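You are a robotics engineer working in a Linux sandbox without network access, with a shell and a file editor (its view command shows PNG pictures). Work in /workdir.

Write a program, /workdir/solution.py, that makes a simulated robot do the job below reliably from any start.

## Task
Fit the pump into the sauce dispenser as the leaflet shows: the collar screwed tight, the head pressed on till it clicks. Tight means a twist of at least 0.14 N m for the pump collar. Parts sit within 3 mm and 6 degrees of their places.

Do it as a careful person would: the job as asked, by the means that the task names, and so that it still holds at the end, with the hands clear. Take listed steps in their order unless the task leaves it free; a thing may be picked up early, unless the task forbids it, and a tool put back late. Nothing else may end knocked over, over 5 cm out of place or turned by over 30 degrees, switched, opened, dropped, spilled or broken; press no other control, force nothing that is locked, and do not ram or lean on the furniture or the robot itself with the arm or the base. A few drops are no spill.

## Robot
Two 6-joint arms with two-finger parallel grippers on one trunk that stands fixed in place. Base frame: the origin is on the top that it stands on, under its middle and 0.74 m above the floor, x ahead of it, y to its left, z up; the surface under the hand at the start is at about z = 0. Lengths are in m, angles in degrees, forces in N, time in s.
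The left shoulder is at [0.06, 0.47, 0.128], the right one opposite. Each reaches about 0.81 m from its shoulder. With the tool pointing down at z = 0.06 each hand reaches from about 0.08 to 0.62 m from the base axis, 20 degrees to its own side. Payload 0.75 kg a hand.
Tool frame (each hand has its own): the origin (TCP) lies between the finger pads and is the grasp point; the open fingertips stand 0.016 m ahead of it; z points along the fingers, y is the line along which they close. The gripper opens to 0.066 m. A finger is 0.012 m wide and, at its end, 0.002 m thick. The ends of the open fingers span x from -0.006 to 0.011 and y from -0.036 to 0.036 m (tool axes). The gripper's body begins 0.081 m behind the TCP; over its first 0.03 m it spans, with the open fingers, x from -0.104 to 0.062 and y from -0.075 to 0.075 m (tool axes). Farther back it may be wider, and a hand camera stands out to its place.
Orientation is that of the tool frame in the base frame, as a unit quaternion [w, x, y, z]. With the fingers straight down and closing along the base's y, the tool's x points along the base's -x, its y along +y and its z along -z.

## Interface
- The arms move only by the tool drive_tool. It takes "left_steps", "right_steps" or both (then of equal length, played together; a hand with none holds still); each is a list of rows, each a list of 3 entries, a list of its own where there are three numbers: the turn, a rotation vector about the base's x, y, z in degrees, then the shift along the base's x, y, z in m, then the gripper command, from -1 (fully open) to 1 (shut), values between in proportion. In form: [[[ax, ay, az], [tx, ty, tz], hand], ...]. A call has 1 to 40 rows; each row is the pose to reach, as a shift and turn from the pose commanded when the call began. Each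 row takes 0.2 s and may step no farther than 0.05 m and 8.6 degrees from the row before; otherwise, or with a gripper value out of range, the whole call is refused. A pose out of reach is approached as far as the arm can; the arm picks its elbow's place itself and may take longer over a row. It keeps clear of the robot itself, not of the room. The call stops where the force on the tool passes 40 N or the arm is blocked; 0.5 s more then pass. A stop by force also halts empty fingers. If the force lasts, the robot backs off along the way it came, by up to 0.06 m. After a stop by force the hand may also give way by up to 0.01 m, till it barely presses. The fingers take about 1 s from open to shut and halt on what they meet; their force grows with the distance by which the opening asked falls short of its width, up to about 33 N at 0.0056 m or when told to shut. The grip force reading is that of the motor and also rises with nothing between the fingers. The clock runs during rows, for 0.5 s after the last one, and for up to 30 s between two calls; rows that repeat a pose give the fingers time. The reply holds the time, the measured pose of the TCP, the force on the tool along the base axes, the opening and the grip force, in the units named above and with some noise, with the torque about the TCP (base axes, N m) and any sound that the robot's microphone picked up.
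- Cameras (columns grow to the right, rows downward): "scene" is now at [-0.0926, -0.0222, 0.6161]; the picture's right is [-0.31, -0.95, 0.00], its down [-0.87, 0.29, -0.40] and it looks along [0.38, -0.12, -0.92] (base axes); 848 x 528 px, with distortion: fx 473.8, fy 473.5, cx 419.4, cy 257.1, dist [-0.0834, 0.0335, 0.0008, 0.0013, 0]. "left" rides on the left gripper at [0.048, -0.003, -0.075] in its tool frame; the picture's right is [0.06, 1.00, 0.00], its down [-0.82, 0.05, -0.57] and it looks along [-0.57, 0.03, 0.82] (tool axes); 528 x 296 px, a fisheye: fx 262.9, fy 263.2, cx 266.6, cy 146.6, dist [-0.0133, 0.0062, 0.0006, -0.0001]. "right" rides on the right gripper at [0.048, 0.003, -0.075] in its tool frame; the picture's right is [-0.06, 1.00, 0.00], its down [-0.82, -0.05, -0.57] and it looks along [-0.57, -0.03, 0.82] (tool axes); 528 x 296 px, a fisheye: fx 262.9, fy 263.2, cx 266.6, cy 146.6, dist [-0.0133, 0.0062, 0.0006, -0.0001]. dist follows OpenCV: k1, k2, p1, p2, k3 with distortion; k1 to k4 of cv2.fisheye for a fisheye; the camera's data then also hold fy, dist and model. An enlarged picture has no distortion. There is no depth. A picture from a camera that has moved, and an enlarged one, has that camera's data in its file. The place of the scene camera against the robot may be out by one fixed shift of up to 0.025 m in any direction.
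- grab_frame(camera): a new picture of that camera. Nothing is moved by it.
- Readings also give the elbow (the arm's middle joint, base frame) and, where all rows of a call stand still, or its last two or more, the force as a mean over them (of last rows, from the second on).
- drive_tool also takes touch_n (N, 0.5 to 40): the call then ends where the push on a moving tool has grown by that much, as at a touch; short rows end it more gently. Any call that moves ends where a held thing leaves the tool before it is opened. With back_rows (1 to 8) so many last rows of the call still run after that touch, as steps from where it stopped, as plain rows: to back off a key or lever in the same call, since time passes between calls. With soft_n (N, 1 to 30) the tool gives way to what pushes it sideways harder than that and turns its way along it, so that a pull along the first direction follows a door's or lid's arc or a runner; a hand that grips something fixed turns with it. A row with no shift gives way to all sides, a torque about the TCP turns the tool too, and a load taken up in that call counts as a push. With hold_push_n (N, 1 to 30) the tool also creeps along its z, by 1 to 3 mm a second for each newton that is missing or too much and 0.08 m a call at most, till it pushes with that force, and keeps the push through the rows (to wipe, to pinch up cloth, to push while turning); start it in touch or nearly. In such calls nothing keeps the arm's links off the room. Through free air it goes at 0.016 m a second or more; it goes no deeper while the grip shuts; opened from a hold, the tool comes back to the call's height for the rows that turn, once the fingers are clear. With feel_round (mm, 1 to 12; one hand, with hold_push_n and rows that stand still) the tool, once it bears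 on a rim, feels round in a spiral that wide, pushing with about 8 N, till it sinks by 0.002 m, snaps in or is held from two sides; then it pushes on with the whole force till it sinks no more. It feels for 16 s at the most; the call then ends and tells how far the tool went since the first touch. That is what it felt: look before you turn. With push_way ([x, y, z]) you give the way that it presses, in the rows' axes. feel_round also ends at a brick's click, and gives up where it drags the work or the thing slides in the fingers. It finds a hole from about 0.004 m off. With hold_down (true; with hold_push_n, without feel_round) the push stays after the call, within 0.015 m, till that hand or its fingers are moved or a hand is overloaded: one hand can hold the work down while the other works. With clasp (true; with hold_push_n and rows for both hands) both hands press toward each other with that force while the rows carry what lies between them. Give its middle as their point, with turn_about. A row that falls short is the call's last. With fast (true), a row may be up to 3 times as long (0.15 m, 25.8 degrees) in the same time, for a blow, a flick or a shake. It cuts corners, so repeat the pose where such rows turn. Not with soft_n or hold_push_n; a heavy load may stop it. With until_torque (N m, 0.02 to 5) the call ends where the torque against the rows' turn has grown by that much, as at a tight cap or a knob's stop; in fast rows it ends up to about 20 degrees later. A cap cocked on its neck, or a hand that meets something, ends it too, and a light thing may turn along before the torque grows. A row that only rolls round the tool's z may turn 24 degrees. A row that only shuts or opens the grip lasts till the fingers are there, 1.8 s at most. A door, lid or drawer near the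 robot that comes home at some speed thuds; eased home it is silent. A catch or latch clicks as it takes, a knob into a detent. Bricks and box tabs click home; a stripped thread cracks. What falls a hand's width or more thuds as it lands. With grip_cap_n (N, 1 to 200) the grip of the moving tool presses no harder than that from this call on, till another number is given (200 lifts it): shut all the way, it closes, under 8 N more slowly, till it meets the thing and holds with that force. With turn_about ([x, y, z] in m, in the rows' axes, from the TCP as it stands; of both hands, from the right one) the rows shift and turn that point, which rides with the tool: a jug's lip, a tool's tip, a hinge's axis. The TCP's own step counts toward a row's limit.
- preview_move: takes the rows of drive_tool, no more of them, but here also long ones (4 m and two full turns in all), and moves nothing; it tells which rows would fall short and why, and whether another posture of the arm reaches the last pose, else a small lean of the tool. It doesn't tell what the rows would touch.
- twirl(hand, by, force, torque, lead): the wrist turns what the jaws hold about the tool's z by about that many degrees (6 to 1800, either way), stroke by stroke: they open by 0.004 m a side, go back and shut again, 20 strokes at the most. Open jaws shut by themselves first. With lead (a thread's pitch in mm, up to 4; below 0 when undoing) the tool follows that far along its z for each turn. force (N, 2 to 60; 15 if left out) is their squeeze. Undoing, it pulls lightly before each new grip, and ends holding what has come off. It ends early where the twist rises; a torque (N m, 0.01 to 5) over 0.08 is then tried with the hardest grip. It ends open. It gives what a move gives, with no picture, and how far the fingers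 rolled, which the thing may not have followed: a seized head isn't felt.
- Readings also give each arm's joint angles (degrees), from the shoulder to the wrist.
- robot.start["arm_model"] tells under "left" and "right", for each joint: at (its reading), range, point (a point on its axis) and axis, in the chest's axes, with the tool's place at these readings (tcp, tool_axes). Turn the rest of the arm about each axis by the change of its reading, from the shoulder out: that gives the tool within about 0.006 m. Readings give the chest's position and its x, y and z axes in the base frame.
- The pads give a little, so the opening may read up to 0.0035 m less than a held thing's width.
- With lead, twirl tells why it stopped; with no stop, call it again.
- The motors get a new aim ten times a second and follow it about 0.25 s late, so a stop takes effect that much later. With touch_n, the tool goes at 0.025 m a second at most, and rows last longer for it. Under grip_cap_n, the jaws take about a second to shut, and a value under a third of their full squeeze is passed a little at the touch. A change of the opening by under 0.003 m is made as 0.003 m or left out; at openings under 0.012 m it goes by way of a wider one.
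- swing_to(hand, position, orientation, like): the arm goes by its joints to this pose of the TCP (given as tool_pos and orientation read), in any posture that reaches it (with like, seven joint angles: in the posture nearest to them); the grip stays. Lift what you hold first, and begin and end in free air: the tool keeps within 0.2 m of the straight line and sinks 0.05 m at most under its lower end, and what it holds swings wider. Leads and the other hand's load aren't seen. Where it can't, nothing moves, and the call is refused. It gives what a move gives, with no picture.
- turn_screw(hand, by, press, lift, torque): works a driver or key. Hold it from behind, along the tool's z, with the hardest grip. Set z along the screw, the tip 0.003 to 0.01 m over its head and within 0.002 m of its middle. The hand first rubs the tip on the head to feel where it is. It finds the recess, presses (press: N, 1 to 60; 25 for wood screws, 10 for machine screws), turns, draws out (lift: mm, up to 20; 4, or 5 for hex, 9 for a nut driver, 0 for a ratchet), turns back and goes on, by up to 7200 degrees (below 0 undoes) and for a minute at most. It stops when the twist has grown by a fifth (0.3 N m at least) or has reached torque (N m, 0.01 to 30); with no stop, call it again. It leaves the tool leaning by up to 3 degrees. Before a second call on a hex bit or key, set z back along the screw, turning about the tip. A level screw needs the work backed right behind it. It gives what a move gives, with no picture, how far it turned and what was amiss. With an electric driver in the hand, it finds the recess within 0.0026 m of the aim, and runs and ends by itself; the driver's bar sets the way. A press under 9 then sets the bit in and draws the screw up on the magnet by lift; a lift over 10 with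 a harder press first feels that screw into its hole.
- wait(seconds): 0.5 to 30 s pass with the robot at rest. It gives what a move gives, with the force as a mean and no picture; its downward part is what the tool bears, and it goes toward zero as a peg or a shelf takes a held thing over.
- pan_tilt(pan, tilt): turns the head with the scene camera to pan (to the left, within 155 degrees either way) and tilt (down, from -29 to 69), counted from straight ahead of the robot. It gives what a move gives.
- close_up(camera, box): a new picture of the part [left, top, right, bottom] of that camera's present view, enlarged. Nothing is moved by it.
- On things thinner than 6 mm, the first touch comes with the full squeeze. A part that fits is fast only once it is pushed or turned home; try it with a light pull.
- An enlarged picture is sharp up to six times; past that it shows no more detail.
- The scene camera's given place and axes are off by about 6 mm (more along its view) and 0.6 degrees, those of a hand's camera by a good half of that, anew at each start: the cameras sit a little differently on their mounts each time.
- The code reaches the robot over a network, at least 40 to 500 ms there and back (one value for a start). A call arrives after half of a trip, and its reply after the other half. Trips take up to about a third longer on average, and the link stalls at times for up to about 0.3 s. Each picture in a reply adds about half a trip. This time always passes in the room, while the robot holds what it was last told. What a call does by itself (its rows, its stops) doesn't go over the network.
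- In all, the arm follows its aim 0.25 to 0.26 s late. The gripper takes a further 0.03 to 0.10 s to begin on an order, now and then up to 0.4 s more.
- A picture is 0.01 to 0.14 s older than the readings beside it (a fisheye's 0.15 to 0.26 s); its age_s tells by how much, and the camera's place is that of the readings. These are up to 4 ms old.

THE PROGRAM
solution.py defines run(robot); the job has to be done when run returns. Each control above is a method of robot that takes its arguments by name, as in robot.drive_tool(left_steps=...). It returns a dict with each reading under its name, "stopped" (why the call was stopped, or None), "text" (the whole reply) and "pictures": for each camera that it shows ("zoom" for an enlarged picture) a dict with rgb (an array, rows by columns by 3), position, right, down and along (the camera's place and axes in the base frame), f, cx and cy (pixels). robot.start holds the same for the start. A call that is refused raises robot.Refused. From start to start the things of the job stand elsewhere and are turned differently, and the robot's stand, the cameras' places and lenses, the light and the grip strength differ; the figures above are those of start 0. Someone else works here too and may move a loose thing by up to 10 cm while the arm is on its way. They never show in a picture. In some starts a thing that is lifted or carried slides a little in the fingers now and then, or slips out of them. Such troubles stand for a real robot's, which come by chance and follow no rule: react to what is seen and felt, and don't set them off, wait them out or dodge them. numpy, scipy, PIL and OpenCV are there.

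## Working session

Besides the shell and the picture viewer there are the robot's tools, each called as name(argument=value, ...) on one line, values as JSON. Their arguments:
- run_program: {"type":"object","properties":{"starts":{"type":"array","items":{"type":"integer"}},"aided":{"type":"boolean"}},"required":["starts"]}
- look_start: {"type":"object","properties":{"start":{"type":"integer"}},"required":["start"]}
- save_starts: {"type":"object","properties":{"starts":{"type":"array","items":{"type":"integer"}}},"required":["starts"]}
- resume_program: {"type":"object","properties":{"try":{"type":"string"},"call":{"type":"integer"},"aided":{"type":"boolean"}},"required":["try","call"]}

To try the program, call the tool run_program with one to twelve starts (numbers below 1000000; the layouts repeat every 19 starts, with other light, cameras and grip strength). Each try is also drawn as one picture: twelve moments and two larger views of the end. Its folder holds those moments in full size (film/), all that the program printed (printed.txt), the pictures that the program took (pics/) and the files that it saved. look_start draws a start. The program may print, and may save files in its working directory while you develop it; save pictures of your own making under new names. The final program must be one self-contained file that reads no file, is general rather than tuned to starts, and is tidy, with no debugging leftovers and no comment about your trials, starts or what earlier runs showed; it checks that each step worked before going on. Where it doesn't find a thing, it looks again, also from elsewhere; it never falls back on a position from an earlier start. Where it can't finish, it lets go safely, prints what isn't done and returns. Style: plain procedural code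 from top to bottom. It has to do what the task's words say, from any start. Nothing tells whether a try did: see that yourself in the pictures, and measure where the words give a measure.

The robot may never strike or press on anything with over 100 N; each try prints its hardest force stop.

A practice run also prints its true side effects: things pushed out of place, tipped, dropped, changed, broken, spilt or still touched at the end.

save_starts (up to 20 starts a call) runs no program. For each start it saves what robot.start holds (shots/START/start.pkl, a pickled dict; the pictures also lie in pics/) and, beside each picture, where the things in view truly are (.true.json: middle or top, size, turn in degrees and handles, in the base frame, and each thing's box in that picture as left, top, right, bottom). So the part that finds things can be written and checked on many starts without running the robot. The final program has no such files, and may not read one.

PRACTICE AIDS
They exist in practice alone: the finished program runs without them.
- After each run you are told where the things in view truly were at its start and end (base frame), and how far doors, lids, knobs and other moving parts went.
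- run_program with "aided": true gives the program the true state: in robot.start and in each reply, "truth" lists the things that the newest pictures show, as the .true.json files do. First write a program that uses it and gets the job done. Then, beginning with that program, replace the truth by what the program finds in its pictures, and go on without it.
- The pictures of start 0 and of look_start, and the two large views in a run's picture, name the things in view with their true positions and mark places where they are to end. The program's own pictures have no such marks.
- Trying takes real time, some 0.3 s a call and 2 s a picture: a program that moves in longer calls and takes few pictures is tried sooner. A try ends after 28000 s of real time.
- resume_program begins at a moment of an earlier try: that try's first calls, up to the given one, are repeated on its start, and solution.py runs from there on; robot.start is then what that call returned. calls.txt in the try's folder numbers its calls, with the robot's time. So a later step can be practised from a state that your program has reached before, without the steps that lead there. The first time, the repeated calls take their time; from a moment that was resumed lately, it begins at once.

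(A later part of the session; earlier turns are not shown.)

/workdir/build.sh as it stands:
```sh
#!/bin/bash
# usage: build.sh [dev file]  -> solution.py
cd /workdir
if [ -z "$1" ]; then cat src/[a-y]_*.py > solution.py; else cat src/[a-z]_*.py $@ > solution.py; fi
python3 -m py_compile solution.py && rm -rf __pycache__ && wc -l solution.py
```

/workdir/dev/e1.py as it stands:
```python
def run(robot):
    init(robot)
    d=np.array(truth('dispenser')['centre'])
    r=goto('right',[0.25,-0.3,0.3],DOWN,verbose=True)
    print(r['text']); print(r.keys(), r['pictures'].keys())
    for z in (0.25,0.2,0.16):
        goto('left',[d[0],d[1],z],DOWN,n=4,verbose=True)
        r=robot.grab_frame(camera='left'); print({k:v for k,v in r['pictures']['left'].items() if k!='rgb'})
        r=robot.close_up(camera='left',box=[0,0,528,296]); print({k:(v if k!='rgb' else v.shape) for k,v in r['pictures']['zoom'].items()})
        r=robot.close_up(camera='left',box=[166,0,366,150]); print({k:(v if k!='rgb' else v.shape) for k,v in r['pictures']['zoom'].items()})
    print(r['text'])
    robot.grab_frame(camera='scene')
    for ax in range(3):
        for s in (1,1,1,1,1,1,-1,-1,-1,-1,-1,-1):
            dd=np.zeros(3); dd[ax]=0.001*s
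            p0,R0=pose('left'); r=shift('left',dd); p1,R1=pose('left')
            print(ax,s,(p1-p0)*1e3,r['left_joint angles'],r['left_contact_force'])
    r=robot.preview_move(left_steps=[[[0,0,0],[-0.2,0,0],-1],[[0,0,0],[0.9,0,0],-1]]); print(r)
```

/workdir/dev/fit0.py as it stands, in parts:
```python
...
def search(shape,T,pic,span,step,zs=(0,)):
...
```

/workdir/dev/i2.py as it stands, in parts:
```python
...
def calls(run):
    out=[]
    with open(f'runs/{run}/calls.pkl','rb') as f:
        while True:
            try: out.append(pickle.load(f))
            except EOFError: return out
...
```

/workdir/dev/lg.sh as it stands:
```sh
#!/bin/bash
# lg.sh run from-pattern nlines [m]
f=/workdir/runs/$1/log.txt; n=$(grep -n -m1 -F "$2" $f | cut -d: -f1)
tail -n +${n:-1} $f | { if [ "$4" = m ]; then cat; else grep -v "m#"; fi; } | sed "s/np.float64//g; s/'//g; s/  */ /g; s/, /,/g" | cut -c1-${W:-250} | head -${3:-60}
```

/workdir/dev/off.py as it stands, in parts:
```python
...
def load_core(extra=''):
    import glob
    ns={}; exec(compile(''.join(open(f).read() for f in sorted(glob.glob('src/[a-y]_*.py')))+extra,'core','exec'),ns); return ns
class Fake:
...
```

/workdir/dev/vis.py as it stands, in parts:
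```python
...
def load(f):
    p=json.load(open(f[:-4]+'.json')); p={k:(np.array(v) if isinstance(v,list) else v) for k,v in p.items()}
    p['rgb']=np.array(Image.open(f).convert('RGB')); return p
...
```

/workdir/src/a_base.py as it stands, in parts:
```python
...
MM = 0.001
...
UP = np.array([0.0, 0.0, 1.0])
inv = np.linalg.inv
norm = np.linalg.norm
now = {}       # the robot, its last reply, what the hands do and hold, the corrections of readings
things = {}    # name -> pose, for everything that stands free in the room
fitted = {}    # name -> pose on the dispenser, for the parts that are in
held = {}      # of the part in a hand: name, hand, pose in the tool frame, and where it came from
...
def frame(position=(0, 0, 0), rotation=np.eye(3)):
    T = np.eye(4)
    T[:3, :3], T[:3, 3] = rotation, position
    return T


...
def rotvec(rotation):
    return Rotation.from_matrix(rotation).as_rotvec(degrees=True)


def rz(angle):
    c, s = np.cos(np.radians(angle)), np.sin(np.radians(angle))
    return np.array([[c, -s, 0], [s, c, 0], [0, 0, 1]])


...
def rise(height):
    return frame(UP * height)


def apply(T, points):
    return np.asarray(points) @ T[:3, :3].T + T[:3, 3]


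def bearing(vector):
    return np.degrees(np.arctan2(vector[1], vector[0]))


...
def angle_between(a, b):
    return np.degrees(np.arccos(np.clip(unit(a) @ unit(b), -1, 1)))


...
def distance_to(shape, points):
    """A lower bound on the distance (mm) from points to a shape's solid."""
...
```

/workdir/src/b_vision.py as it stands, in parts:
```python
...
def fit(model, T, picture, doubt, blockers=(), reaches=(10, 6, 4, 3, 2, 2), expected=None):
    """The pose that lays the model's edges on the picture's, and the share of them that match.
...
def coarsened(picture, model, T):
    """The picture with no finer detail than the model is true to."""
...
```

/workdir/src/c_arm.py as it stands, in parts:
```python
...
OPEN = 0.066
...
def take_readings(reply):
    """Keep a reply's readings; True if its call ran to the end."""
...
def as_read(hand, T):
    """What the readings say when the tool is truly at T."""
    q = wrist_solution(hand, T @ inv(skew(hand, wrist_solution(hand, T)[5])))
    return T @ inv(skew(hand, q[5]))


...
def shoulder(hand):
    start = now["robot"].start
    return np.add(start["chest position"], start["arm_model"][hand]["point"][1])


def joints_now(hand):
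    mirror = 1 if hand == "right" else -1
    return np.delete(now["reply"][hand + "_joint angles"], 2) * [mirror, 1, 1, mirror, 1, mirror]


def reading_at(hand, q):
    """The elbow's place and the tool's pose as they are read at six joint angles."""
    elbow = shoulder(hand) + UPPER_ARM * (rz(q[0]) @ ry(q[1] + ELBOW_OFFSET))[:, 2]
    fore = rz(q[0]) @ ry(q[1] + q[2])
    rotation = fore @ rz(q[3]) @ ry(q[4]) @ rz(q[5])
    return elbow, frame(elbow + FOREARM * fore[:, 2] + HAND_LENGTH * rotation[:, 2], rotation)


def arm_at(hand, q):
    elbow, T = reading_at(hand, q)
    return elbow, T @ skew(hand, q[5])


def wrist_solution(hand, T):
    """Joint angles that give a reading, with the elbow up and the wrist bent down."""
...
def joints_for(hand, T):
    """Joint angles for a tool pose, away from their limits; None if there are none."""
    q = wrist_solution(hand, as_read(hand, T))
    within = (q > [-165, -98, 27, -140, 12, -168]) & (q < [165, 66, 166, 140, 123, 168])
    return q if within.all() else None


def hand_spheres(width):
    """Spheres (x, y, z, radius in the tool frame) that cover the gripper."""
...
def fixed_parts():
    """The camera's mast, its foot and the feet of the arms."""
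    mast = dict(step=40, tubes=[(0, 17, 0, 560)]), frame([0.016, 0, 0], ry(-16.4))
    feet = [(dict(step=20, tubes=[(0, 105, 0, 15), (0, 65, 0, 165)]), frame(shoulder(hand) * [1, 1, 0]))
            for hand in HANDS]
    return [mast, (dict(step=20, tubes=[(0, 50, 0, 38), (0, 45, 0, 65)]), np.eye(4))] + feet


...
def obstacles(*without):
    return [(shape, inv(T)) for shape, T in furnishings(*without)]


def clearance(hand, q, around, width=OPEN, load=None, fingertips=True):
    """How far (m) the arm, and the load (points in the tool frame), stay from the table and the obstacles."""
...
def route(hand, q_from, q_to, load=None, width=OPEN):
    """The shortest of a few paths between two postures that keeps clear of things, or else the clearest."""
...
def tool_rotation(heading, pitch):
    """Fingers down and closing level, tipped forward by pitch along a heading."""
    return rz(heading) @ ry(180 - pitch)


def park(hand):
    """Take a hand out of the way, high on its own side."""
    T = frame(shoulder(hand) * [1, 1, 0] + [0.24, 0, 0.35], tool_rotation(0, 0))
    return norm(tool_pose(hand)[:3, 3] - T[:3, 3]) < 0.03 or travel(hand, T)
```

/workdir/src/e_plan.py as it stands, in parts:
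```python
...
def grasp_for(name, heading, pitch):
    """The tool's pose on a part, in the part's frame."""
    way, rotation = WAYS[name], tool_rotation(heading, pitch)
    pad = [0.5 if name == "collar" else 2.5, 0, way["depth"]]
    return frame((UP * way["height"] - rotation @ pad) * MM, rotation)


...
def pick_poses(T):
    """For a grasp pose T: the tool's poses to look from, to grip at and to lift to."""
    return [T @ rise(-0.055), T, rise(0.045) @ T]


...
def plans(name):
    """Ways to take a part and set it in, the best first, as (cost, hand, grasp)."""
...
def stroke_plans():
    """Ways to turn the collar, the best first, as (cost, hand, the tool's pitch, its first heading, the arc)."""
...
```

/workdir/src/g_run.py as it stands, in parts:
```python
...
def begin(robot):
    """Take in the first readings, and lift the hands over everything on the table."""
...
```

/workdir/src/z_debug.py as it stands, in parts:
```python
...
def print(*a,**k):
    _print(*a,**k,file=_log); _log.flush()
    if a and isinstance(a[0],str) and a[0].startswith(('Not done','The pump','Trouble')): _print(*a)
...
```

```bash
cd /workdir && grep -n "out of reach" runs/028*/log.txt | cut -c1-260 | awk 'NR%3==1' | head -30; grep -n "joints allow\|of its own" -r runs/028_start20/calls.txt | head -3; python3 - <<'E'
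import pickle
f=open('runs/028_start20/calls.pkl','rb')
while True:
    try: n,k,kw,r=pickle.load(f)
    except EOFError: break
    if n in (176,177,178,179,180,181,182): print(n,k,r.get('right_joint angles'),r.get('right_tool_pos'),r['text'][-500:] if n in(182,) else '')
E
```

```text
runs/028_start20/log.txt:171:  call 175 drive_tool None {'right hand out of reach, approached as far as the arm can': "row 1 (row 1: the arm would meet the robot's body; short by 0.011 m and 0.0 degrees)"}
runs/028_start20/log.txt:174:  call 178 drive_tool None {'right hand out of reach, approached as far as the arm can': "row 1 (row 1: the arm would meet the robot's body; short by 0.005 m and 0.0 degrees)"}
runs/028_start20/log.txt:178:  call 182 drive_tool None {'right hand out of reach, approached as far as the arm can': "row 1 (row 1: the arm would meet the robot's body; short by 0.012 m and 0.0 degrees)"}
runs/028_start20/log.txt:181:  call 185 drive_tool None {'right hand out of reach, approached as far as the arm can': "row 1 (row 1: the arm would meet the robot's body; short by 0.006 m and 0.0 degrees)"}
runs/028_start20/log.txt:185:  call 189 drive_tool None {'right hand out of reach, approached as far as the arm can': "row 1 (row 1: the arm would meet the robot's body; short by 0.012 m and 0.0 degrees)"}
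runs/028_start20/log.txt:188:  call 192 drive_tool None {'right hand out of reach, approached as far as the arm can': "row 1 (row 1: the arm would meet the robot's body; short by 0.005 m and 0.0 degrees)"}
176 drive_tool [54.6, -24.1, 0.0, 150.5, -19.3, 56.9, 106.7] [0.202, -0.3658, 0.0565] 
177 drive_tool [54.6, -24.1, 0.0, 150.5, -19.3, 56.9, 106.7] [0.202, -0.3659, 0.0564] 
178 drive_tool [54.6, -24.1, 0.0, 150.5, -19.3, 56.9, 106.7] [0.2018, -0.366, 0.0562] 
179 drive_tool [54.6, -24.1, 0.0, 150.6, -19.3, 56.9, 106.7] [0.2018, -0.366, 0.0561] 
180 drive_tool [54.6, -24.1, 0.0, 150.6, -19.3, 56.9, 106.7] [0.2018, -0.3661, 0.0561] 
181 close_up None None 
182 drive_tool [54.5, -24.1, 0.0, 150.6, -19.3, 56.9, 106.8] [0.2018, -0.3661, 0.056] , -0.14]
right_gripper_width: 0.0657
right_finger_force: 0.0
right_joint angles: [54.5, -24.1, 0.0, 150.6, -19.3, 56.9, 106.8]
right_elbow: [0.0201, -0.5259, 0.4261]
right hand out of reach, approached as far as the arm can: row 1 (row 1: the arm would meet the robot's body; short by 0.012 m and 0.0 degrees)
right joints allow a turn about the tool's z of: [20.0, -140.0]
chest position: [-0.0, 0.0, 0.128]
chest axes: [[1.0, 0.0, 0.0], [0.0, 1.0, 0.0], [0.0, 0.0, 1.0]]
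head pan, tilt: [0.1, 68.7]
```

```bash
cd /workdir && cat > dev/st.py <<'E'
from dev.off import *
ns=load_core(); globals().update(ns); np.set_printoptions(precision=3,suppress=True,linewidth=200)
def calls(run):
    f=open(f'runs/{run}/calls.pkl','rb'); out={}
    while True:
        try: n,k,kw,r=pickle.load(f)
        except EOFError: return out
        out[n]=(k,kw,r)
def state(run,n,at=None):
    S=pickle.load(open(f'runs/{run}/state_{n}.pkl','rb'))
    for r,k in ((now,'now'),(things,'things'),(fitted,'fitted'),(held,'held')): r.clear(); r.update(S[k])
    now['robot']=Fake(S['start']); C=calls(run); at=at or n
    while 'left_tool_pos' not in C[at][2]: at-=1
    take_readings(C[at][2]); return C
E
cat > dev/q1.py <<'E'
from dev.st import *
state('028_start20',304)
_,hand,pitch,first,arc=stroke_plans()[0]
T=things["dispenser"] @ fitted["collar"]@grasp_for("collar",first,pitch)
for h in (0,0.045,0.07): print(h,wrist_solution(hand,as_read(hand,rise(h)@T)),joints_for(hand,rise(h)@T))
q=joints_for(hand,rise(.07)@T)
if q is not None: print(clearance(hand,q,obstacles()),clearance(hand,joints_now(hand),obstacles()), route(hand,joints_now(hand),q))
state('028_start24',176,64); held.clear(); things['barrel']=frame([-0.096,0.036,0])
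for c,h,g in plans('barrel')[:14]: print(round(c,1),h,round(angle_between(g[:3,2],-UP)),round(bearing(-g[:3,0])),joints_for(h,things['barrel']@g).round(),[round(clearance(h,joints_for(h,T),obstacles('barrel'))*1e3) for T in pick_poses(things['barrel']@g)])
E
python3 -m dev.q1; grep -n -B3 -A10 preview dev/e1.py | head -40
```

```text
0 [  63.339   43.817   39.758   -4.146   96.209 -145.593] [  63.339   43.817   39.758   -4.146   96.209 -145.593]
0.045 [  63.336   50.947   17.323   -4.435  111.546 -146.777] None
0.07 [  63.333   51.494   11.968   -4.607  116.38  -147.196] None
4.5 left 45 -60 [-124.   11.  109.   52.   54.  -97.] [63, 28, 25]
4.9 left 45 -45 [-126.   17.  100.   48.   67. -106.] [61, 34, 22]
5.0 left 45 -75 [-120.    7.  116.   53.   39.  -86.] [58, 22, 19]
5.8 left 45 -30 [-126.   23.   91.   44.   80. -113.] [56, 29, 17]
6.5 left 45 -90 [-115.    3.  121.   48.   24.  -67.] [52, 15, 13]
6.8 left 55 -15 [-128.   33.   79.   47.   97. -123.] [82, 47, 35]
6.8 left 55 -30 [-129.   26.   91.   53.   84. -119.] [88, 53, 41]
6.9 left 55 -45 [-129.   19.  102.   59.   71. -115.] [92, 57, 46]
6.9 left 55 0 [-126.   40.   65.   42.  111. -128.] [74, 40, 27]
7.0 left 55 -60 [-128.   12.  112.   66.   56. -112.] [88, 49, 42]
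7.2 left 55 -75 [-124.    7.  120.   75.   41. -108.] [77, 40, 32]
7.3 left 45 -15 [-125.   29.   80.   39.   92. -120.] [49, 23, 10]
8.2 left 55 -90 [-118.    3.  125.   86.   24. -105.] [65, 33, 24]
8.3 left 35 -60 [-120.   11.  105.   37.   54.  -83.] [32, 5, 3]
15-            dd=np.zeros(3); dd[ax]=0.001*s
16-            p0,R0=pose('left'); r=shift('left',dd); p1,R1=pose('left')
17-            print(ax,s,(p1-p0)*1e3,r['left_joint angles'],r['left_contact_force'])
18:    r=robot.preview_move(left_steps=[[[0,0,0],[-0.2,0,0],-1],[[0,0,0],[0.9,0,0],-1]]); print(r)
```

```bash
cd /workdir && cat > dev/q2.py <<'E'
from dev.ov import *
import glob,sys
run=sys.argv[1]
for f in sorted(glob.glob(f'runs/{run}/ov_*.pkl')):
    n=int(f[-7:-4]); d,p=rec(run,n)
    if d['span']>0.0085 or d['cam']['camera']=='scene': continue
    p=coarsened(p,d['model'],d['T'])
    q0=fit(d['model'],d['U'],p,d['doubt'],d['blockers'],(2,2),d['T'])[1]
    U,q=fit(d['model'],d['T'],p,d['doubt'],d['blockers'],(4,3,3,2,2),d['T'])
    e=norm(U[:3,3]-d['U'][:3,3])*1e3; a=angle_between(U[:3,2],d['U'][:3,2])
    if q>q0+0.005 and (e>0.4 or a>0.4): print(run,n,d['name'],'%.2f -> %.2f'%(q0,q),'%.1f mm %.1f deg'%(e,a))
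E
(python3 -m dev.q2 028_start24; python3 -m dev.q2 028_start19;python3 -m dev.q2 028_start20) & (python3 -m dev.q2 028_start21; python3 -m dev.q2 028_start22; python3 -m dev.q2 028_start23); wait
```

```text
028_start21 39 spri 0.47 -> 0.50 0.7 mm 0.3 deg
028_start21 44 spri 0.46 -> 0.47 1.7 mm 1.2 deg
028_start21 46 spri 0.47 -> 0.48 1.9 mm 1.3 deg
028_start21 50 spri 0.43 -> 0.47 1.2 mm 1.2 deg
028_start21 75 plun 0.35 -> 0.50 3.8 mm 0.2 deg
028_start21 79 disp+barr 0.50 -> 0.57 2.4 mm 1.3 deg
028_start19 16 barr 0.53 -> 0.54 0.7 mm 0.8 deg
028_start19 51 spri 0.36 -> 0.42 1.2 mm 0.7 deg
028_start22 43 spri 0.41 -> 0.47 2.6 mm 0.5 deg
028_start22 46 spri 0.44 -> 0.49 1.6 mm 0.4 deg
028_start22 53 spri 0.39 -> 0.42 1.7 mm 0.6 deg
028_start20 15 barr 0.51 -> 0.56 0.7 mm 0.8 deg
028_start23 73 plun 0.41 -> 0.52 1.9 mm 0.7 deg
028_start23 95 disp+barr+plun 0.59 -> 0.60 0.5 mm 0.4 deg
```

```bash
cd /workdir && cat > dev/e11.py <<'E'

def run(robot):
    begin(robot); out=[]
    hand='right'; park('left'); park(hand)
    rng=np.random.default_rng(0)
    for i in range(420):
        pitch=rng.choice([0,12,25,35,45,55]); heading=rng.uniform(0,360); z=rng.choice([0.02,0.03,0.06,0.11,0.15]); b=rng.uniform(10,130)
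        P=[frame(shoulder(hand)*[1,1,0]+rz(b)@[r,0,z],tool_rotation(heading,pitch)) for r in np.linspace(0.3,0.105,36)]
        q0=joints_for(hand,P[0])
        if q0 is None: continue
        lead=[arm_at(hand,q)[1] for q in np.linspace(joints_now(hand),q0,6)[1:-1]]
        A=now['read'][hand]
        rows=[[rotvec(T[:3,:3]@A[:3,:3].T).tolist(),(T[:3,3]-A[:3,3]).tolist(),-1] for T in lead+P]
        try: r=robot.preview_move(right_steps=rows)
        except robot.Refused as e: print('refused',e); continue
        out.append((P,{k:v for k,v in r.items() if k!='pictures'}))
        if len(out)<6: print(r['text'])
    pickle.dump((out,robot.start),open('prev.pkl','wb'))
E
./build.sh dev/e11.py
```

```text
1513 solution.py
```

run_program(starts=[1], aided=true)

```text
start 1: the program ran to its end; ended at 169 s after 373 calls; force stops 0; side effects: none; picture: runs/029_start1/film.png
truly, at the start (base frame, m): sauce dispenser middle [0.321, 0.011, 0.06], turned -87.0 degrees; pump barrel middle [0.391, 0.254, 0.056], turned 174.0 degrees; pump spring middle [0.335, 0.194, 0.046], turned -105.0 degrees; pump plunger middle [0.32, 0.136, 0.055], turned -105.0 degrees; pump collar middle [0.197, -0.374, 0.019], turned 153.0 degrees; pump head middle [0.304, -0.121, 0.012], turned -43.0 degrees; pump parts block middle [0.335, 0.194, 0.018], turned -105.0 degrees; pump leaflet middle [0.601, 0.182, 0.133], turned -90.0 degrees
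truly, at the end (base frame, m): sauce dispenser middle [0.321, 0.011, 0.06], turned -87.0 degrees; pump barrel middle [0.391, 0.254, 0.056], turned 174.0 degrees; pump spring middle [0.335, 0.194, 0.046], turned -105.0 degrees; pump plunger middle [0.32, 0.136, 0.055], turned -105.0 degrees; pump collar middle [0.197, -0.374, 0.019], turned 153.0 degrees; pump head middle [0.304, -0.121, 0.012], turned -43.0 degrees; pump parts block middle [0.335, 0.194, 0.018], turned -105.0 degrees
```

```bash
cd /workdir && cut -c1-900 runs/029_start1/log.txt | head -30
```

```text
right hand would fall short: row 39, 40 (row 39: the arm would meet the robot's body; short by 0.004 m and 0.0 degrees; no clear posture reaches the last pose from here)
every row is in reach
every row is in reach
right hand would fall short: row 34, 35, 36, 37, 38, 39, 40 (row 34: the arm would meet the robot's body; short by 0.006 m and 0.0 degrees; no clear posture reaches the last pose from here)
right hand would fall short: row 30, 31, 32, 33, 34, 35, 36, 37, 38, 39, 40 (row 30: the arm would meet the robot's body; short by 0.005 m and 0.0 degrees; no clear posture reaches the last pose from here)
```

```bash
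cd /workdir && cat > dev/q3.py <<'E'
from dev.st import *
import re,collections
out,start=pickle.load(open('runs/029_start1/prev.pkl','rb')); begin(Fake(start)); hand='right'
why=collections.Counter(); B=[]; OK=[]
for P,r in out:
    t=r['text']; m=re.search(r'\(row (\d+): ([^;]*)',t)
    why[m and m.group(2)]+=1
    k=int(m.group(1))-5 if m else 36
    if m and 'body' in m.group(2) and k>0: B.append((P[k-1],P[k]))
    elif k>0: OK.append(P[k-1])
print(why,len(B),len(OK))
feet=[(s,inv(T)) for s,T in fixed_parts()[2:]]
def gaps(T):
    q=wrist_solution(hand,T); elbow,T=arm_at(hand,q); S=hand_spheres(OPEN); pts=apply(T,S[:,:3])
    foot=min((distance_to(s,apply(b,pts)/MM)*MM-S[:,3]).min() for s,b in feet)
    up=norm(pts[:,None]-np.linspace(shoulder(hand),elbow,8)[:6],axis=2).min(1)-S[:,3]-0.03
    return q,foot*1e3,up.min()*1e3,up.argmin()
rows=[]
for a,b in B:
    q,f,u,i=gaps(a); rows.append([min(f,u),f,u,i,a[2,3]*1e3,angle_between(a[:3,2],-UP),*q[1:],joints_for(hand,a) is not None])
rows=np.array(sorted(rows,reverse=True)); np.set_printoptions(precision=0); print(rows[rows[:,-1]>0][:40]); print(np.percentile(rows[:,0],[0,10,25,50,75,90,100]))
print(np.percentile([min(gaps(T)[1:3]) for T in OK],[0,10,25,50,75,90,100]))
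pickle.dump((B,OK,start),open('dev/selfc.pkl','wb'))
E
python3 -m dev.q3
```

```text
Counter({"the arm would meet the robot's body": 222, None: 85, 'joint 6 at its end (1 is at the shoulder)': 62, 'joint 1 at its end (1 is at the shoulder)': 2}) 221 87
[[  54.   54.  110.   29.   30.   45.   10.  134.  -28.   75.  157.    1.]
 [  53.   53.   91.   10.   60.   45.   -2.  141.  -34.   76.  149.    1.]
 [  43.   43.   73.   10.   60.   55.    1.  146.  -40.   79.  155.    1.]
 [  42.   42.   91.   19.   30.   45.   -3.  153.   55.   58. -144.    1.]
 [  41.   41.   87.   15.   20.   35.   -7.  153.  -46.   51.  136.    1.]
 [  39.   39.   82.   15.   20.   35.   -8.  155.  -49.   49.  134.    1.]
 [  38.   38.   74.   10.   60.   35.  -11.  146.  -29.   71.  143.    1.]
 [  38.   38.   83.   29.   60.   55.    5.  140.  -31.   84.  159.    1.]
 [  38.   38.   71.   29.   60.   25.  -13.  143.  -15.   72.  152.    1.]
 [  37.   37.  109.   36.   30.   55.    4.  154.  -76.   58.  154.    1.]
 [  37.   37.   83.   20.   20.   35.   -9.  156.  -52.   47.  131.    1.]
 [  37.   37.   83.   29.   60.   55.   10.  132.  -18.   90.  167.    1.]
 [  37.   37.   80.   31.   60.   45.    1.  137.   22.   82. -160.    1.]
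 [  36.   36.   83.   19.   20.   25.  -11.  152.   33.   49. -125.    1.]
 [  36.   36.   69.   10.   60.   45.   -6.  146.  -33.   76.  150.    1.]
 [  35.   35.   67.   31.   60.   35.   -5.  139.   13.   79. -163.    1.]
 [  35.   35.   86.   10.   20.   35.   -3.  149.  -38.   57.  142.    1.]
 [  34.   34.   70.   14.   20.    0.  -17.  152.    0.   45. -125.    1.]
 [  34.   34.   69.   29.   60.   25.  -14.  144.  -16.   71.  151.    1.]
 [  34.   34.   78.   29.   60.   55.    7.  138.  -26.   86.  162.    1.]
 [  34.   34.   72.   15.   60.   12.  -25.  149.  -14.   57.  103.    1.]
 [  34.   34.   69.   19.   60.   45.  -12.  153.   47.   66. -139.    1.]
 [  33.   33.   69.   14.   20.    0.  -17.  152.    0.   45. -112.    1.]
 [  33.   33.   68.   19.   60.   45.  -12.  153.   48.   66. -139.    1.]
 [  33.   33.   78.   15.   20.   12.  -16.  152.  -17.   44.  100.    1.]
 [  33.   33.   68.   19.   60.   35.  -18.  152.   39.   62. -127.    1.]
 [  32.   32.   59.   29.   60.   35.   -6.  140.  -10.   80.  168.    1.]
 [  32.   32.   63.   31.   60.   35.   -6.  140.   13.   79. -163.    1.]
 [  32.   32.   96.   29.   30.   55.   15.  134.  -27.   82.  164.    1.]
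 [  32.   32.   70.   29.   60.   55.    3.  143.  -29.   84.  161.    1.]
 [  32.   32.   79.   19.   20.   25.  -11.  152.   32.   50. -127.    1.]
 [  32.   32.   94.   15.   20.   45.   -1.  154.  -61.   54.  146.    1.]
 [  31.   31.   69.   20.   60.   12.  -26.  150.  -14.   56.   98.    1.]
 [  31.   31.   69.   24.   60.   12.  -26.  150.   14.   56.  -98.    1.]
 [  31.   31.   71.   29.   60.   45.   -3.  143.  -25.   80.  157.    1.]
 [  30.   30.   62.   10.   60.   55.   -1.  149.  -42.   77.  155.    1.]
 [  30.   30.   70.   10.   30.   12.  -16.  150.  -14.   52.  126.    1.]
 [  30.   30.   69.   10.   30.   12.  -15.  149.  -11.   54.  137.    1.]
 [  29.   29.   65.   14.   60.   45.  -10.  151.   41.   71. -144.    1.]
 [  29.   29.   76.   19.   20.    0.  -17.  152.    0.   45.  -83.    1.]]
[-34. -18.  -4.  11.  25.  33.  54.]
[-25. -16. -14.  -6.  11.  18.  26.]
```

```bash
cd /workdir && cat > dev/q4.py <<'E'
from dev.st import *
from scipy.optimize import least_squares
B,OK,start=pickle.load(open('dev/selfc.pkl','rb')); begin(Fake(start)); hand='right'
sh=shoulder(hand)*[1,1,0]; print(sh)
B=[a for a,b in B if joints_for(hand,a) is not None]; OK=[a for a in OK if joints_for(hand,a) is not None]
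def feat(T):
    q=wrist_solution(hand,T); S=hand_spheres(OPEN); el=reading_at(hand,q)[0]
    return apply(T,S[:,:3])-sh,S[:,3],q,el-sh
FB=[feat(T) for T in B]; FO=[feat(T) for T in OK]
def gap(f,v):
    p,r,q,el=f; R,H,cx,U=v
    side=norm(p[:,:2]-[cx,0],axis=1)-R; end=p[:,2]-H
    d=np.minimum(np.maximum(side,end),0)+np.hypot(np.maximum(side,0),np.maximum(end,0))-r
    up=norm(p[:,None]-np.linspace([0,0,0.128],el,8)[:6],axis=2).min(1)-r-U
    return min(d.min(),up.min())*1e3
for v0 in ([.1,.1,0,.04],[.08,.17,0,.04],[.12,.06,0,.05]):
    r=least_squares(lambda v:[gap(f,v) for f in FB]+[min(0,gap(f,v)) for f in FO],v0,x_scale=0.01); g=np.array([gap(f,r.x) for f in FB])
    print(r.x,g.std(),np.percentile(g,[0,10,50,90,100]))
np.set_printoptions(precision=0)
for i in np.argsort(-g)[:12]: print(g[i].round(),FB[i][2],B[i][2,3])
for i in np.argsort(g)[:12]: print(g[i].round(),FB[i][2],B[i][2,3])
# by height
for z in (.02,.03,.06,.11,.15):
    k=[i for i,T in enumerate(B) if abs(T[2,3]-z)<1e-3]
    print(z,len(k),np.percentile([norm(B[i][:2,3]-sh[:2])*1e3 for i in k],[0,10,50,90,100]),np.percentile([FB[i][2][2] for i in k],[0,10,50,90,100]))
E
python3 -m dev.q4
```

```text
[ 0.06 -0.47  0.  ]
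[ 0.116  0.08  -0.     0.044] 8.468933702108652 [-23.668 -11.636   0.255   9.464  39.293]
[ 0.116  0.08  -0.     0.044] 8.468933701955056 [-23.668 -11.636   0.255   9.464  39.293]
[ 0.119  0.069 -0.     0.047] 8.554683521529977 [-26.559  -8.999   0.27    8.486  37.168]
37.0 [155.  10. 134. -28.  75. 157.] 0.03
25.0 [119. -48. 150.   0.  78. -13.] 0.11
24.0 [ -14.   -8.  142.   21.   97. -162.] 0.11
24.0 [ -14.  -16.  143.   19.   94. -158.] 0.11
21.0 [ 76. -10. 144. -23.  97. 160.] 0.11
18.0 [152.  15. 134. -27.  82. 164.] 0.03
17.0 [ 89. -11. 145. -24.  96. 159.] 0.11
17.0 [125. -56. 154.   3.  71. -13.] 0.11
15.0 [163.  -2. 141. -34.  76. 149.] 0.06
15.0 [116. -53. 153.   8.  71. -43.] 0.11
14.0 [ -15.  -25.  157.   44.   55. -115.] 0.06
11.0 [162.   4. 154. -76.  58. 154.] 0.03
-27.0 [  14.  -69.  164.   52.  102. -106.] 0.15
-25.0 [121.   4. 160. -76.  58. 161.] 0.02
-19.0 [ 95.   4. 159. -76.  57. 161.] 0.02
-19.0 [  11.   -0.  161.   80.   56. -157.] 0.03
-16.0 [146. -64. 162. -35.  76.  83.] 0.11
-15.0 [113. -57. 160. -36.  75.  91.] 0.11
-15.0 [ 93. -59. 162. -53.  94. 109.] 0.15
-15.0 [  72.  -50.  158.   35.   82. -110.] 0.11
-15.0 [106.   3. 143. -29.  84. 161.] 0.06
-15.0 [-36. -53. 159.  36.  76. -99.] 0.11
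-13.0 [  28.  -51.  160.   50.   95. -118.] 0.15
-13.0 [ 95.  11. 146. -38.  72. 163.] 0.02
0.02 51 [144. 155. 177. 205. 228.] [139. 143. 152. 159. 164.]
0.03 36 [133. 150. 177. 208. 255.] [134. 142. 153. 162. 166.]
0.06 56 [133. 144. 166. 191. 205.] [132. 140. 150. 162. 166.]
0.11 30 [111. 111. 122. 155. 172.] [142. 145. 153. 160. 164.]
0.15 19 [111. 115. 127. 156. 161.] [148. 150. 153. 161. 164.]
```

```bash
cd /workdir && for s in 21 22 23; do W=170 dev/lg.sh 028_start$s "> press_home" 26 | sed 's/< bear_down//; s/skew.*\] p/p/'; done
```

```text
> press_home [right] call 362 t=582 real=1125
  [right,0.004] p [155.6,-59.9,198.5] F [-0.7,1.0,4.5] tw -0.012 w 32.4/32 q6 -19 lean [-1. 9.9]
  [right,0.004] p [156.7,-59.8,195.6] F [0.7,5.5,9.0] tw -0.003 w 32.4/33 q6 -19 lean [-1. 10.1]
  [right,0.004] p [156.4,-58.7,194.2] F [2.1,7.3,14.6] tw 0.001 w 32.4/33 q6 -19 lean [-0.8 10.6]
  [right,0.004] p [155.9,-58.9,193.9] F [0.9,-0.8,10.1] tw -0.018 w 32.4/33 q6 -20 lean [-1.2 10.6]
  [right,0.004] p [156.1,-59.5,193.8] F [0.5,2.7,15.8] tw -0.042 w 32.4/33 q6 -19 lean [-0.9 10.4]
  [right,0.004] p [155.9,-58.5,193.0] F [0.8,1.8,20.3] tw -0.061 w 32.4/33 q6 -19 lean [-1. 10.6]
  [right,0.004] p [155.9,-58.9,192.4] F [1.7,4.4,24.3] tw -0.057 w 32.4/33 q6 -19 lean [-1. 10.5]
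  [right,0.004] p [156.1,-58.5,191.9] F [0.1,-6.0,21.4] tw -0.035 w 32.4/33 q6 -19 lean [-1. 10.6]
  [right,0.004] p [156.1,-58.6,191.7] F [1.0,2.3,29.8] tw -0.049 w 32.4/32 q6 -18 lean [-0.8 10.4]
  [right,0.004] p [156.0,-59.3,190.6] F [-0.3,0.0,28.1] tw -0.076 w 32.4/33 q6 -19 lean [-1.3 10.3]
 call 373 drive_tool None {heard: snap}
  [right,0.004] p [156.2,-58.8,187.5] F [0.5,-2.8,31.5] tw -0.091 w 32.4/32 q6 -19 lean [-1.1 10.1]
  [right,(-0.006797482517994891)] p [155.9,-61.0,187.7] F [-0.2,-0.8,5.3] tw -0.087 w 32.4/33 q6 -19 lean [-0.9 9.2]
  [right,(-0.006797482517994891)] p [156.5,-61.8,188.3] F [-0.8,-2.3,-1.6] tw 0.008 w 32.4/33 q6 -20 lean [-1.2 8.8]
  [right,(-0.006797482517994891)] p [156.6,-61.9,188.5] F [-0.1,1.7,-1.3] tw -0.018 w 32.4/33 q6 -19 lean [-1.2 8.7]
  [right,(-0.006797482517994891)] p [156.3,-61.9,189.2] F [0.3,0.8,-6.0] tw -0.001 w 32.4/32 q6 -19 lean [-1.1 8.7]
 < see_dispenser [right,0.008] rel [-1.7,-1.2,166.2] tilt [-1.6 -1.6] yaw -0.8 p [156.4,-62.0,189.0] F [0.3,0.8,-6.0] tw -0.001 w 32.4
> let_go [right,head] call 378 t=608 real=1223
> inspect [head,True] call 381 t=614 real=1233
 < see_dispenser [right,0.015] p [154.3,-72.4,238.4] F [1.4,3.6,-4.8] tw -0.031 w 65.6/0 q6 -20
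 < see_part [right,head] (rel [-0.3,0.1,164.7] tilt [-0.1 -0.4] yaw -0.7,[[0.177,-0.077,0.177],51.0,0,[0.164,0.189]])
 < attempt [] (True,)
The pump is fitted: the collar is tight and the head has clicked on.
end real=1243 calls 384 t 620.2
> press_home [right] call 329 t=471 real=983
  [right,0.004] p [199.4,-76.3,196.5] F [2.4,1.9,4.6] tw 0.045 w 32.4/33 q6 -44 lean [-4.3 11.5]
  [right,0.004] p [200.3,-76.1,193.9] F [-1.6,-1.4,4.6] tw 0.009 w 32.4/33 q6 -44 lean [-4.4 11.8]
  [right,0.004] p [201.0,-75.9,192.6] F [1.6,3.8,12.5] tw -0.015 w 32.4/33 q6 -44 lean [-4.6 11.9]
  [right,0.004] p [200.9,-76.2,191.6] F [0.5,0.4,11.7] tw -0.041 w 32.4/33 q6 -44 lean [-4.3 12. ]
  [right,0.004] p [200.7,-76.5,191.2] F [0.4,3.7,15.8] tw -0.020 w 32.4/33 q6 -44 lean [-4.1 11.9]
  [right,0.004] p [200.7,-76.7,190.4] F [1.1,2.1,19.7] tw -0.006 w 32.4/34 q6 -44 lean [-4.2 11.8]
 call 336 drive_tool None {heard: snap}
  [right,0.004] p [201.1,-75.9,186.5] F [2.9,4.3,23.8] tw -0.005 w 32.4/33 q6 -44 lean [-4.4 11.4]
  [right,(-0.005486857113506122)] p [200.2,-78.2,187.7] F [-2.8,-5.1,-6.1] tw -0.008 w 32.4/33 q6 -44 lean [-4.4 10.6]
  [right,(-0.005486857113506122)] p [200.3,-78.6,190.0] F [-2.3,-4.8,-7.3] tw 0.029 w 32.4/32 q6 -44 lean [-4.7 10.6]
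 < see_dispenser [right,0.008] rel [0.0,1.4,167.6] tilt [-0.1 -0.5] yaw 0.0 p [200.3,-78.4,189.6] F [-2.3,-4.8,-7.3] tw 0.029 w 32.4
> let_go [right,head] call 339 t=485 real=1033
> inspect [head,True] call 342 t=490 real=1044
 < see_dispenser [right,0.015] p [204.7,-90.9,230.7] F [-0.7,0.2,-6.5] tw -0.008 w 65.4/0 q6 -44
 < see_part [right,head] (rel [0.3,0.4,164.0] tilt [-0.3 -1.5] yaw 0.7,[[0.212,-0.055,0.176],156.0,2,[0.162,0.19]])
 < attempt [] (True,)
The pump is fitted: the collar is tight and the head has clicked on.
end real=1055 calls 345 t 496.1
> press_home [right] call 350 t=525 real=1094
  [right,0.004] p [322.7,-125.3,199.2] F [3.3,4.5,4.1] tw -0.007 w 32.5/26 q6 37 lean [9.7 2.2]
  [right,0.004] p [322.7,-124.6,195.5] F [3.4,4.6,7.4] tw -0.001 w 32.5/26 q6 37 lean [9.8 2.5]
  [right,0.004] p [323.4,-123.6,194.2] F [5.3,7.7,13.1] tw -0.038 w 32.5/26 q6 37 lean [10.2 2.8]
  [right,0.004] p [323.3,-123.7,194.0] F [-0.9,-2.4,9.1] tw -0.008 w 32.5/26 q6 37 lean [10.3 3. ]
  [right,0.004] p [322.4,-124.5,192.9] F [2.5,2.4,15.0] tw 0.015 w 32.5/26 q6 38 lean [10. 2.6]
  [right,0.004] p [322.1,-123.6,192.1] F [-3.4,-5.9,14.0] tw -0.047 w 32.5/26 q6 38 lean [10.1 2.8]
 call 357 drive_tool None {heard: snap}
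  [right,0.004] p [323.1,-123.2,188.2] F [-3.1,-4.7,16.4] tw 0.027 w 32.5/26 q6 37 lean [9.9 2.4]
  [right,(-0.005528575544943267)] p [322.3,-124.6,188.9] F [0.3,-0.6,-3.4] tw 0.003 w 32.5/26 q6 38 lean [9.5 2. ]
  [right,(-0.005528575544943267)] p [322.0,-124.9,191.6] F [-1.3,-3.3,-9.0] tw -0.006 w 32.5/26 q6 38 lean [9.4 1.9]
 < see_dispenser [right,0.008] rel [0.6,-1.1,167.3] tilt [-0. 0.6] yaw -0.5 p [322.0,-125.1,191.7] F [-1.3,-3.3,-9.0] tw -0.006 w 32.5/
> let_go [right,head] call 360 t=540 real=1149
> inspect [head,True] call 363 t=546 real=1165
 < see_dispenser [right,0.015] p [309.8,-123.7,235.7] F [2.9,4.6,-2.6] tw -0.036 w 65.5/0 q6 37
 < see_part [right,head] (rel [0.3,-0.3,163.8] tilt [-0.6 1.2] yaw -0.3,[[0.299,-0.139,0.178],-56.0,2,[0.164,0.192]])
 < attempt [] (True,)
The pump is fitted: the collar is tight and the head has clicked on.
end real=1175 calls 366 t 552.4
```

```bash
cd /workdir && for s in 21 22 23; do W=130 dev/lg.sh 028_start$s "> screw_collar" 75 | sed '/> fit_head/,$d' | grep -v "see_disp\|survey" ; done
```

```text
> screw_collar [] call 249 t=342 real=663
 < stroke_plans [] [((2.0689655172413794),right,0,np.int64(350),np.int64(290))]
 < see_part [right,collar] (rel [-0.4,-0.0,115.4] tilt [ 0.2 -0.1] yaw 0.0,[[0.156,-0.06,0.134],136.0,0,[0.115,0.153]])
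 < roll [right,3] p [156.5,-60.4,144.1] F [-1.5,-6.4,-1.3] tw 0.044 w 66.0/0 q6 -140
 < see_part [right,collar] (rel [-0.5,0.4,113.1] tilt [ 0.4 -0.2] yaw -0.0,[[0.156,-0.06,0.131],-148.0,0,[0.113,0.15]])
 < roll [right,3] p [155.9,-61.3,142.5] F [-0.2,-0.9,1.6] tw 0.014 w 65.6/0 q6 -141
Trouble: row 1 steps farther than a row can; nothing moved.
> back_off [] call 280 t=410 real=782
> screw_collar [] call 283 t=415 real=788
 < stroke_plans [] [((2.0689655172413794),right,0,np.int64(350),np.int64(290))]
 < see_part [right,collar] (rel [-0.3,0.0,113.3] tilt [ 0.2 -0. ] yaw -0.0,[[0.156,-0.06,0.131],-148.0,0,[0.113,0.15]])
 < roll [right,3] p [156.6,-60.9,141.2] F [-2.6,-8.9,-1.5] tw 0.067 w 66.0/0 q6 -140
 < see_part [right,collar] (rel [-0.3,0.2,110.6] tilt [ 0.4 -0.1] yaw -0.0,[[0.156,-0.06,0.129],-81.0,0,[0.11,0.148]])
 < roll [right,3] p [156.9,-59.8,139.2] F [-2.5,-6.9,-1.4] tw 0.007 w 65.6/0 q6 -140
 < see_part [right,collar] (rel [-0.4,0.1,108.3] tilt [ 0.4 -0. ] yaw 0.0,[[0.156,-0.06,0.127],-12.0,0,[0.108,0.145]])
 < roll [right,3] p [156.4,-60.3,137.2] F [1.0,0.2,3.3] tw 0.064 w 65.6/0 q6 -140
 call 324 drive_tool stopped in row 31 (right hand): the torque grew by the amount asked; the commanded pose is now the measured o
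 < roll [right,1.5] p [161.9,-59.8,133.9] F [0.1,-0.7,-0.4] tw 0.100 w 51.6/12 q6 68
 < roll [right,1.5] p [161.9,-59.7,134.1] F [0.9,-0.7,-0.3] tw 0.327 w 51.6/12 q6 68
 < see_part [right,collar] (rel [0.4,-0.3,106.2] tilt [-0.3 0.3] yaw 0.0,[[0.156,-0.06,0.125],136.0,0,[0.106,0.144]])
 < attempt [] (True,)
> screw_collar [] call 220 t=268 real=550
 < stroke_plans [] [((2.0689655172413794),right,0,np.int64(600),np.int64(290))]
 < see_part [right,collar] (rel [-0.1,0.5,115.5] tilt [ 0.2 -0.5] yaw 0.0,[[0.2,-0.08,0.134],34.0,0,[0.115,0.153]])
 < roll [right,3] p [200.0,-77.6,143.8] F [-1.9,-6.8,-0.5] tw 0.045 w 66.0/0 q6 -141
 < see_part [right,collar] (rel [0.1,0.1,113.0] tilt [-0.1 -0.4] yaw -0.0,[[0.2,-0.08,0.131],100.0,0,[0.113,0.15]])
 < roll [right,3] p [200.6,-78.6,142.0] F [-0.1,-1.2,0.6] tw 0.052 w 66.0/0 q6 -142
 < see_part [right,collar] (rel [0.2,0.2,110.6] tilt [-0.2 -0.4] yaw -0.0,[[0.2,-0.08,0.129],166.0,0,[0.11,0.148]])
 < roll [right,3] p [200.1,-79.3,139.5] F [-2.2,-4.8,0.2] tw 0.021 w 66.0/0 q6 -142
 < see_part [right,collar] (rel [0.2,0.3,108.3] tilt [-0.1 -0.4] yaw -0.0,[[0.2,-0.08,0.126],-128.0,0,[0.108,0.145]])
 < roll [right,3] p [199.6,-79.0,137.8] F [3.9,10.6,0.0] tw -0.002 w 65.7/0 q6 -142
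 call 275 drive_tool stopped in row 31 (right hand): the torque grew by the amount asked; the commanded pose is now the measured o
 < roll [right,1.5] p [199.0,-79.1,133.9] F [-1.9,-5.6,0.2] tw 0.056 w 51.6/12 q6 63
 < roll [right,1.5] p [198.8,-79.1,133.9] F [-0.5,-5.2,0.2] tw 0.205 w 51.6/12 q6 64
 < roll [right,1.5] p [198.8,-79.0,133.9] F [0.9,-2.8,-0.3] tw 0.243 w 51.6/12 q6 65
 < roll [right,1.5] p [198.8,-79.0,133.9] F [-1.1,-4.3,-0.6] tw 0.281 w 51.6/12 q6 66
 < see_part [right,collar] (rel [-0.7,-0.3,106.2] tilt [0.5 0.5] yaw -0.0,[[0.2,-0.08,0.125],42.0,0,[0.106,0.144]])
 < attempt [] (True,)
> screw_collar [] call 234 t=305 real=607
 < stroke_plans [] [((2.0689655172413794),right,0,np.int64(610),np.int64(290))]
 < see_part [right,collar] (rel [0.1,0.5,115.6] tilt [-0.2 -0.3] yaw -0.0,[[0.322,-0.123,0.134],103.0,0,[0.115,0.153]])
 < roll [right,3] p [322.8,-124.6,143.1] F [-6.4,-9.0,-3.0] tw 0.019 w 65.5/0 q6 -139
 < see_part [right,collar] (rel [0.3,0.1,113.3] tilt [-0.2 -0.4] yaw -0.0,[[0.322,-0.123,0.131],177.0,0,[0.113,0.15]])
 < roll [right,3] p [323.6,-124.4,141.8] F [7.2,9.1,0.3] tw 0.022 w 65.5/0 q6 -140
 < see_part [right,collar] (rel [0.1,0.1,110.9] tilt [-0.2 -0.3] yaw -0.0,[[0.322,-0.123,0.129],-105.0,0,[0.11,0.148]])
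 < roll [right,3] p [323.5,-123.9,139.3] F [5.5,9.2,0.1] tw 0.031 w 65.8/0 q6 -140
 < see_part [right,collar] (rel [0.2,0.4,108.6] tilt [-0.3 -0.4] yaw -0.0,[[0.322,-0.123,0.127],-29.0,0,[0.108,0.145]])
 < roll [right,3] p [323.6,-124.0,138.4] F [-1.7,-1.0,1.0] tw 0.087 w 65.7/0 q6 -140
 call 290 drive_tool stopped in row 33 (right hand): the torque grew by the amount asked; the commanded pose is now the measured o
 < roll [right,1.5] p [325.6,-125.6,134.4] F [1.0,0.8,1.0] tw -0.009 w 51.6/10 q6 86
 < roll [right,1.5] p [325.6,-125.5,134.5] F [-0.9,-2.1,-0.2] tw 0.264 w 51.6/10 q6 86
 < roll [right,1.5] p [325.5,-125.6,134.5] F [1.2,0.4,-0.6] tw 0.228 w 51.6/10 q6 88
 < roll [right,1.5] p [325.5,-125.6,134.4] F [2.0,1.3,1.5] tw 0.264 w 51.6/11 q6 89
 < roll [right,1.5] p [325.5,-125.7,134.4] F [-1.0,-1.9,0.1] tw 0.288 w 51.6/10 q6 91
 < roll [right,1.5] p [325.4,-125.7,134.4] F [-0.6,-2.1,0.7] tw 0.288 w 51.6/11 q6 92
 < roll [right,1.5] p [325.4,-125.8,134.4] F [0.8,1.0,1.4] tw 0.291 w 51.4/15 q6 94
 < roll [right,1.5] p [325.3,-125.8,134.4] F [2.3,1.3,1.9] tw 0.324 w 51.4/15 q6 95
 < roll [right,1.5] p [325.3,-125.8,134.4] F [0.6,1.5,-1.6] tw 0.259 w 51.4/15 q6 97
 < roll [right,1.5] p [325.3,-125.8,134.4] F [-4.0,-5.7,-4.9] tw 0.442 w 51.4/15 q6 97
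 < see_part [right,collar] (rel [-0.5,-0.1,106.3] tilt [0.4 0.3] yaw 0.0,[[0.322,-0.123,0.125],103.0,0,[0.106,0.144]])
 < attempt [] (True,)
```

```bash
cd /workdir && python3 - <<'E'
from dev.st import *
C=calls('028_start24')
print([(n,k,kw.get('camera'),kw.get('box')) for n,(k,kw,r) in C.items() if k=='close_up' and 17<n<65 and kw['box'][2]-kw['box'][0]>300])
E
ls runs/028_start24/pics | sed -n 1,200p | grep png | tr '\n' ' ' | cut -c1-900
```

```text
[]
000_left.png 000_right.png 000_scene.png 001_zoom.png 002_zoom.png 005_zoom.png 006_zoom.png 007_zoom.png 009_zoom.png 010_zoom.png 011_zoom.png 012_zoom.png 014_zoom.png 015_zoom.png 017_zoom.png 018_zoom.png 019_zoom.png 020_zoom.png 023_zoom.png 024_zoom.png 025_zoom.png 026_zoom.png 030_zoom.png 031_zoom.png 033_zoom.png 034_zoom.png 036_zoom.png 037_zoom.png 039_zoom.png 040_zoom.png 041_zoom.png 044_zoom.png 045_zoom.png 046_zoom.png 047_zoom.png 051_zoom.png 052_zoom.png 053_zoom.png 055_zoom.png 056_zoom.png 060_zoom.png 064_zoom.png 065_zoom.png 069_zoom.png 070_zoom.png 071_zoom.png 073_zoom.png 074_zoom.png 078_zoom.png 079_zoom.png 083_zoom.png 088_zoom.png 091_zoom.png 097_zoom.png 100_zoom.png 105_zoom.png 106_zoom.png 107_zoom.png 108_zoom.png 109_zoom.png 110_zoom.png 111_zoom.png 112_zoom.png 115_zoom.png 123_zoom.png 127_zoom.png 128_zoom.png 129_zoom.png 130_zoom.png 1
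```

```bash
cd /workdir && python3 - <<'E'
from dev.st import *
C=calls('028_start24')
print([(n,kw.get('camera')[0],kw.get('box')) for n,(k,kw,r) in C.items() if k=='close_up' and 17<n<65])
E
python3 -m dev.ov 4 450 028_start24 p23 p30 p36 p44 p51 p55 p60 p64
```

```text
[(19, 'r', [132, 78, 405, 222]), (20, 'r', [265, 138, 367, 203]), (21, 'r', [310, 120, 411, 201]), (22, 'r', [123, 104, 229, 195]), (25, 'l', [131, 73, 403, 216]), (26, 'l', [202, 244, 290, 294]), (27, 'l', [203, 245, 291, 294]), (28, 'l', [203, 245, 291, 295]), (30, 'l', [126, 72, 404, 219]), (31, 'l', [125, 122, 213, 223]), (32, 'l', [219, 43, 368, 128]), (33, 'l', [123, 149, 211, 204]), (34, 'l', [208, 183, 296, 232]), (36, 'l', [134, 70, 404, 212]), (37, 'l', [200, 246, 288, 296]), (38, 'l', [201, 246, 289, 295]), (39, 'l', [201, 247, 289, 296]), (42, 'r', [130, 72, 400, 214]), (43, 'r', [111, 192, 199, 267]), (44, 'r', [143, 191, 231, 249]), (45, 'r', [111, 210, 199, 259]), (46, 'r', [142, 201, 230, 250]), (49, 'l', [127, 70, 402, 215]), (52, 'r', [133, 78, 405, 222]), (53, 'r', [125, 83, 244, 173]), (56, 'l', [130, 71, 402, 214]), (57, 'l', [276, 235, 364, 291]), (58, 'l', [299, 236, 387, 286]), (59, 'l', [283, 242, 371, 291]), (60, 'l', [304, 235, 392, 285]), (63, 'r', [132, 75, 402, 216]), (64, 'r', [149, 169, 237, 259])]
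```

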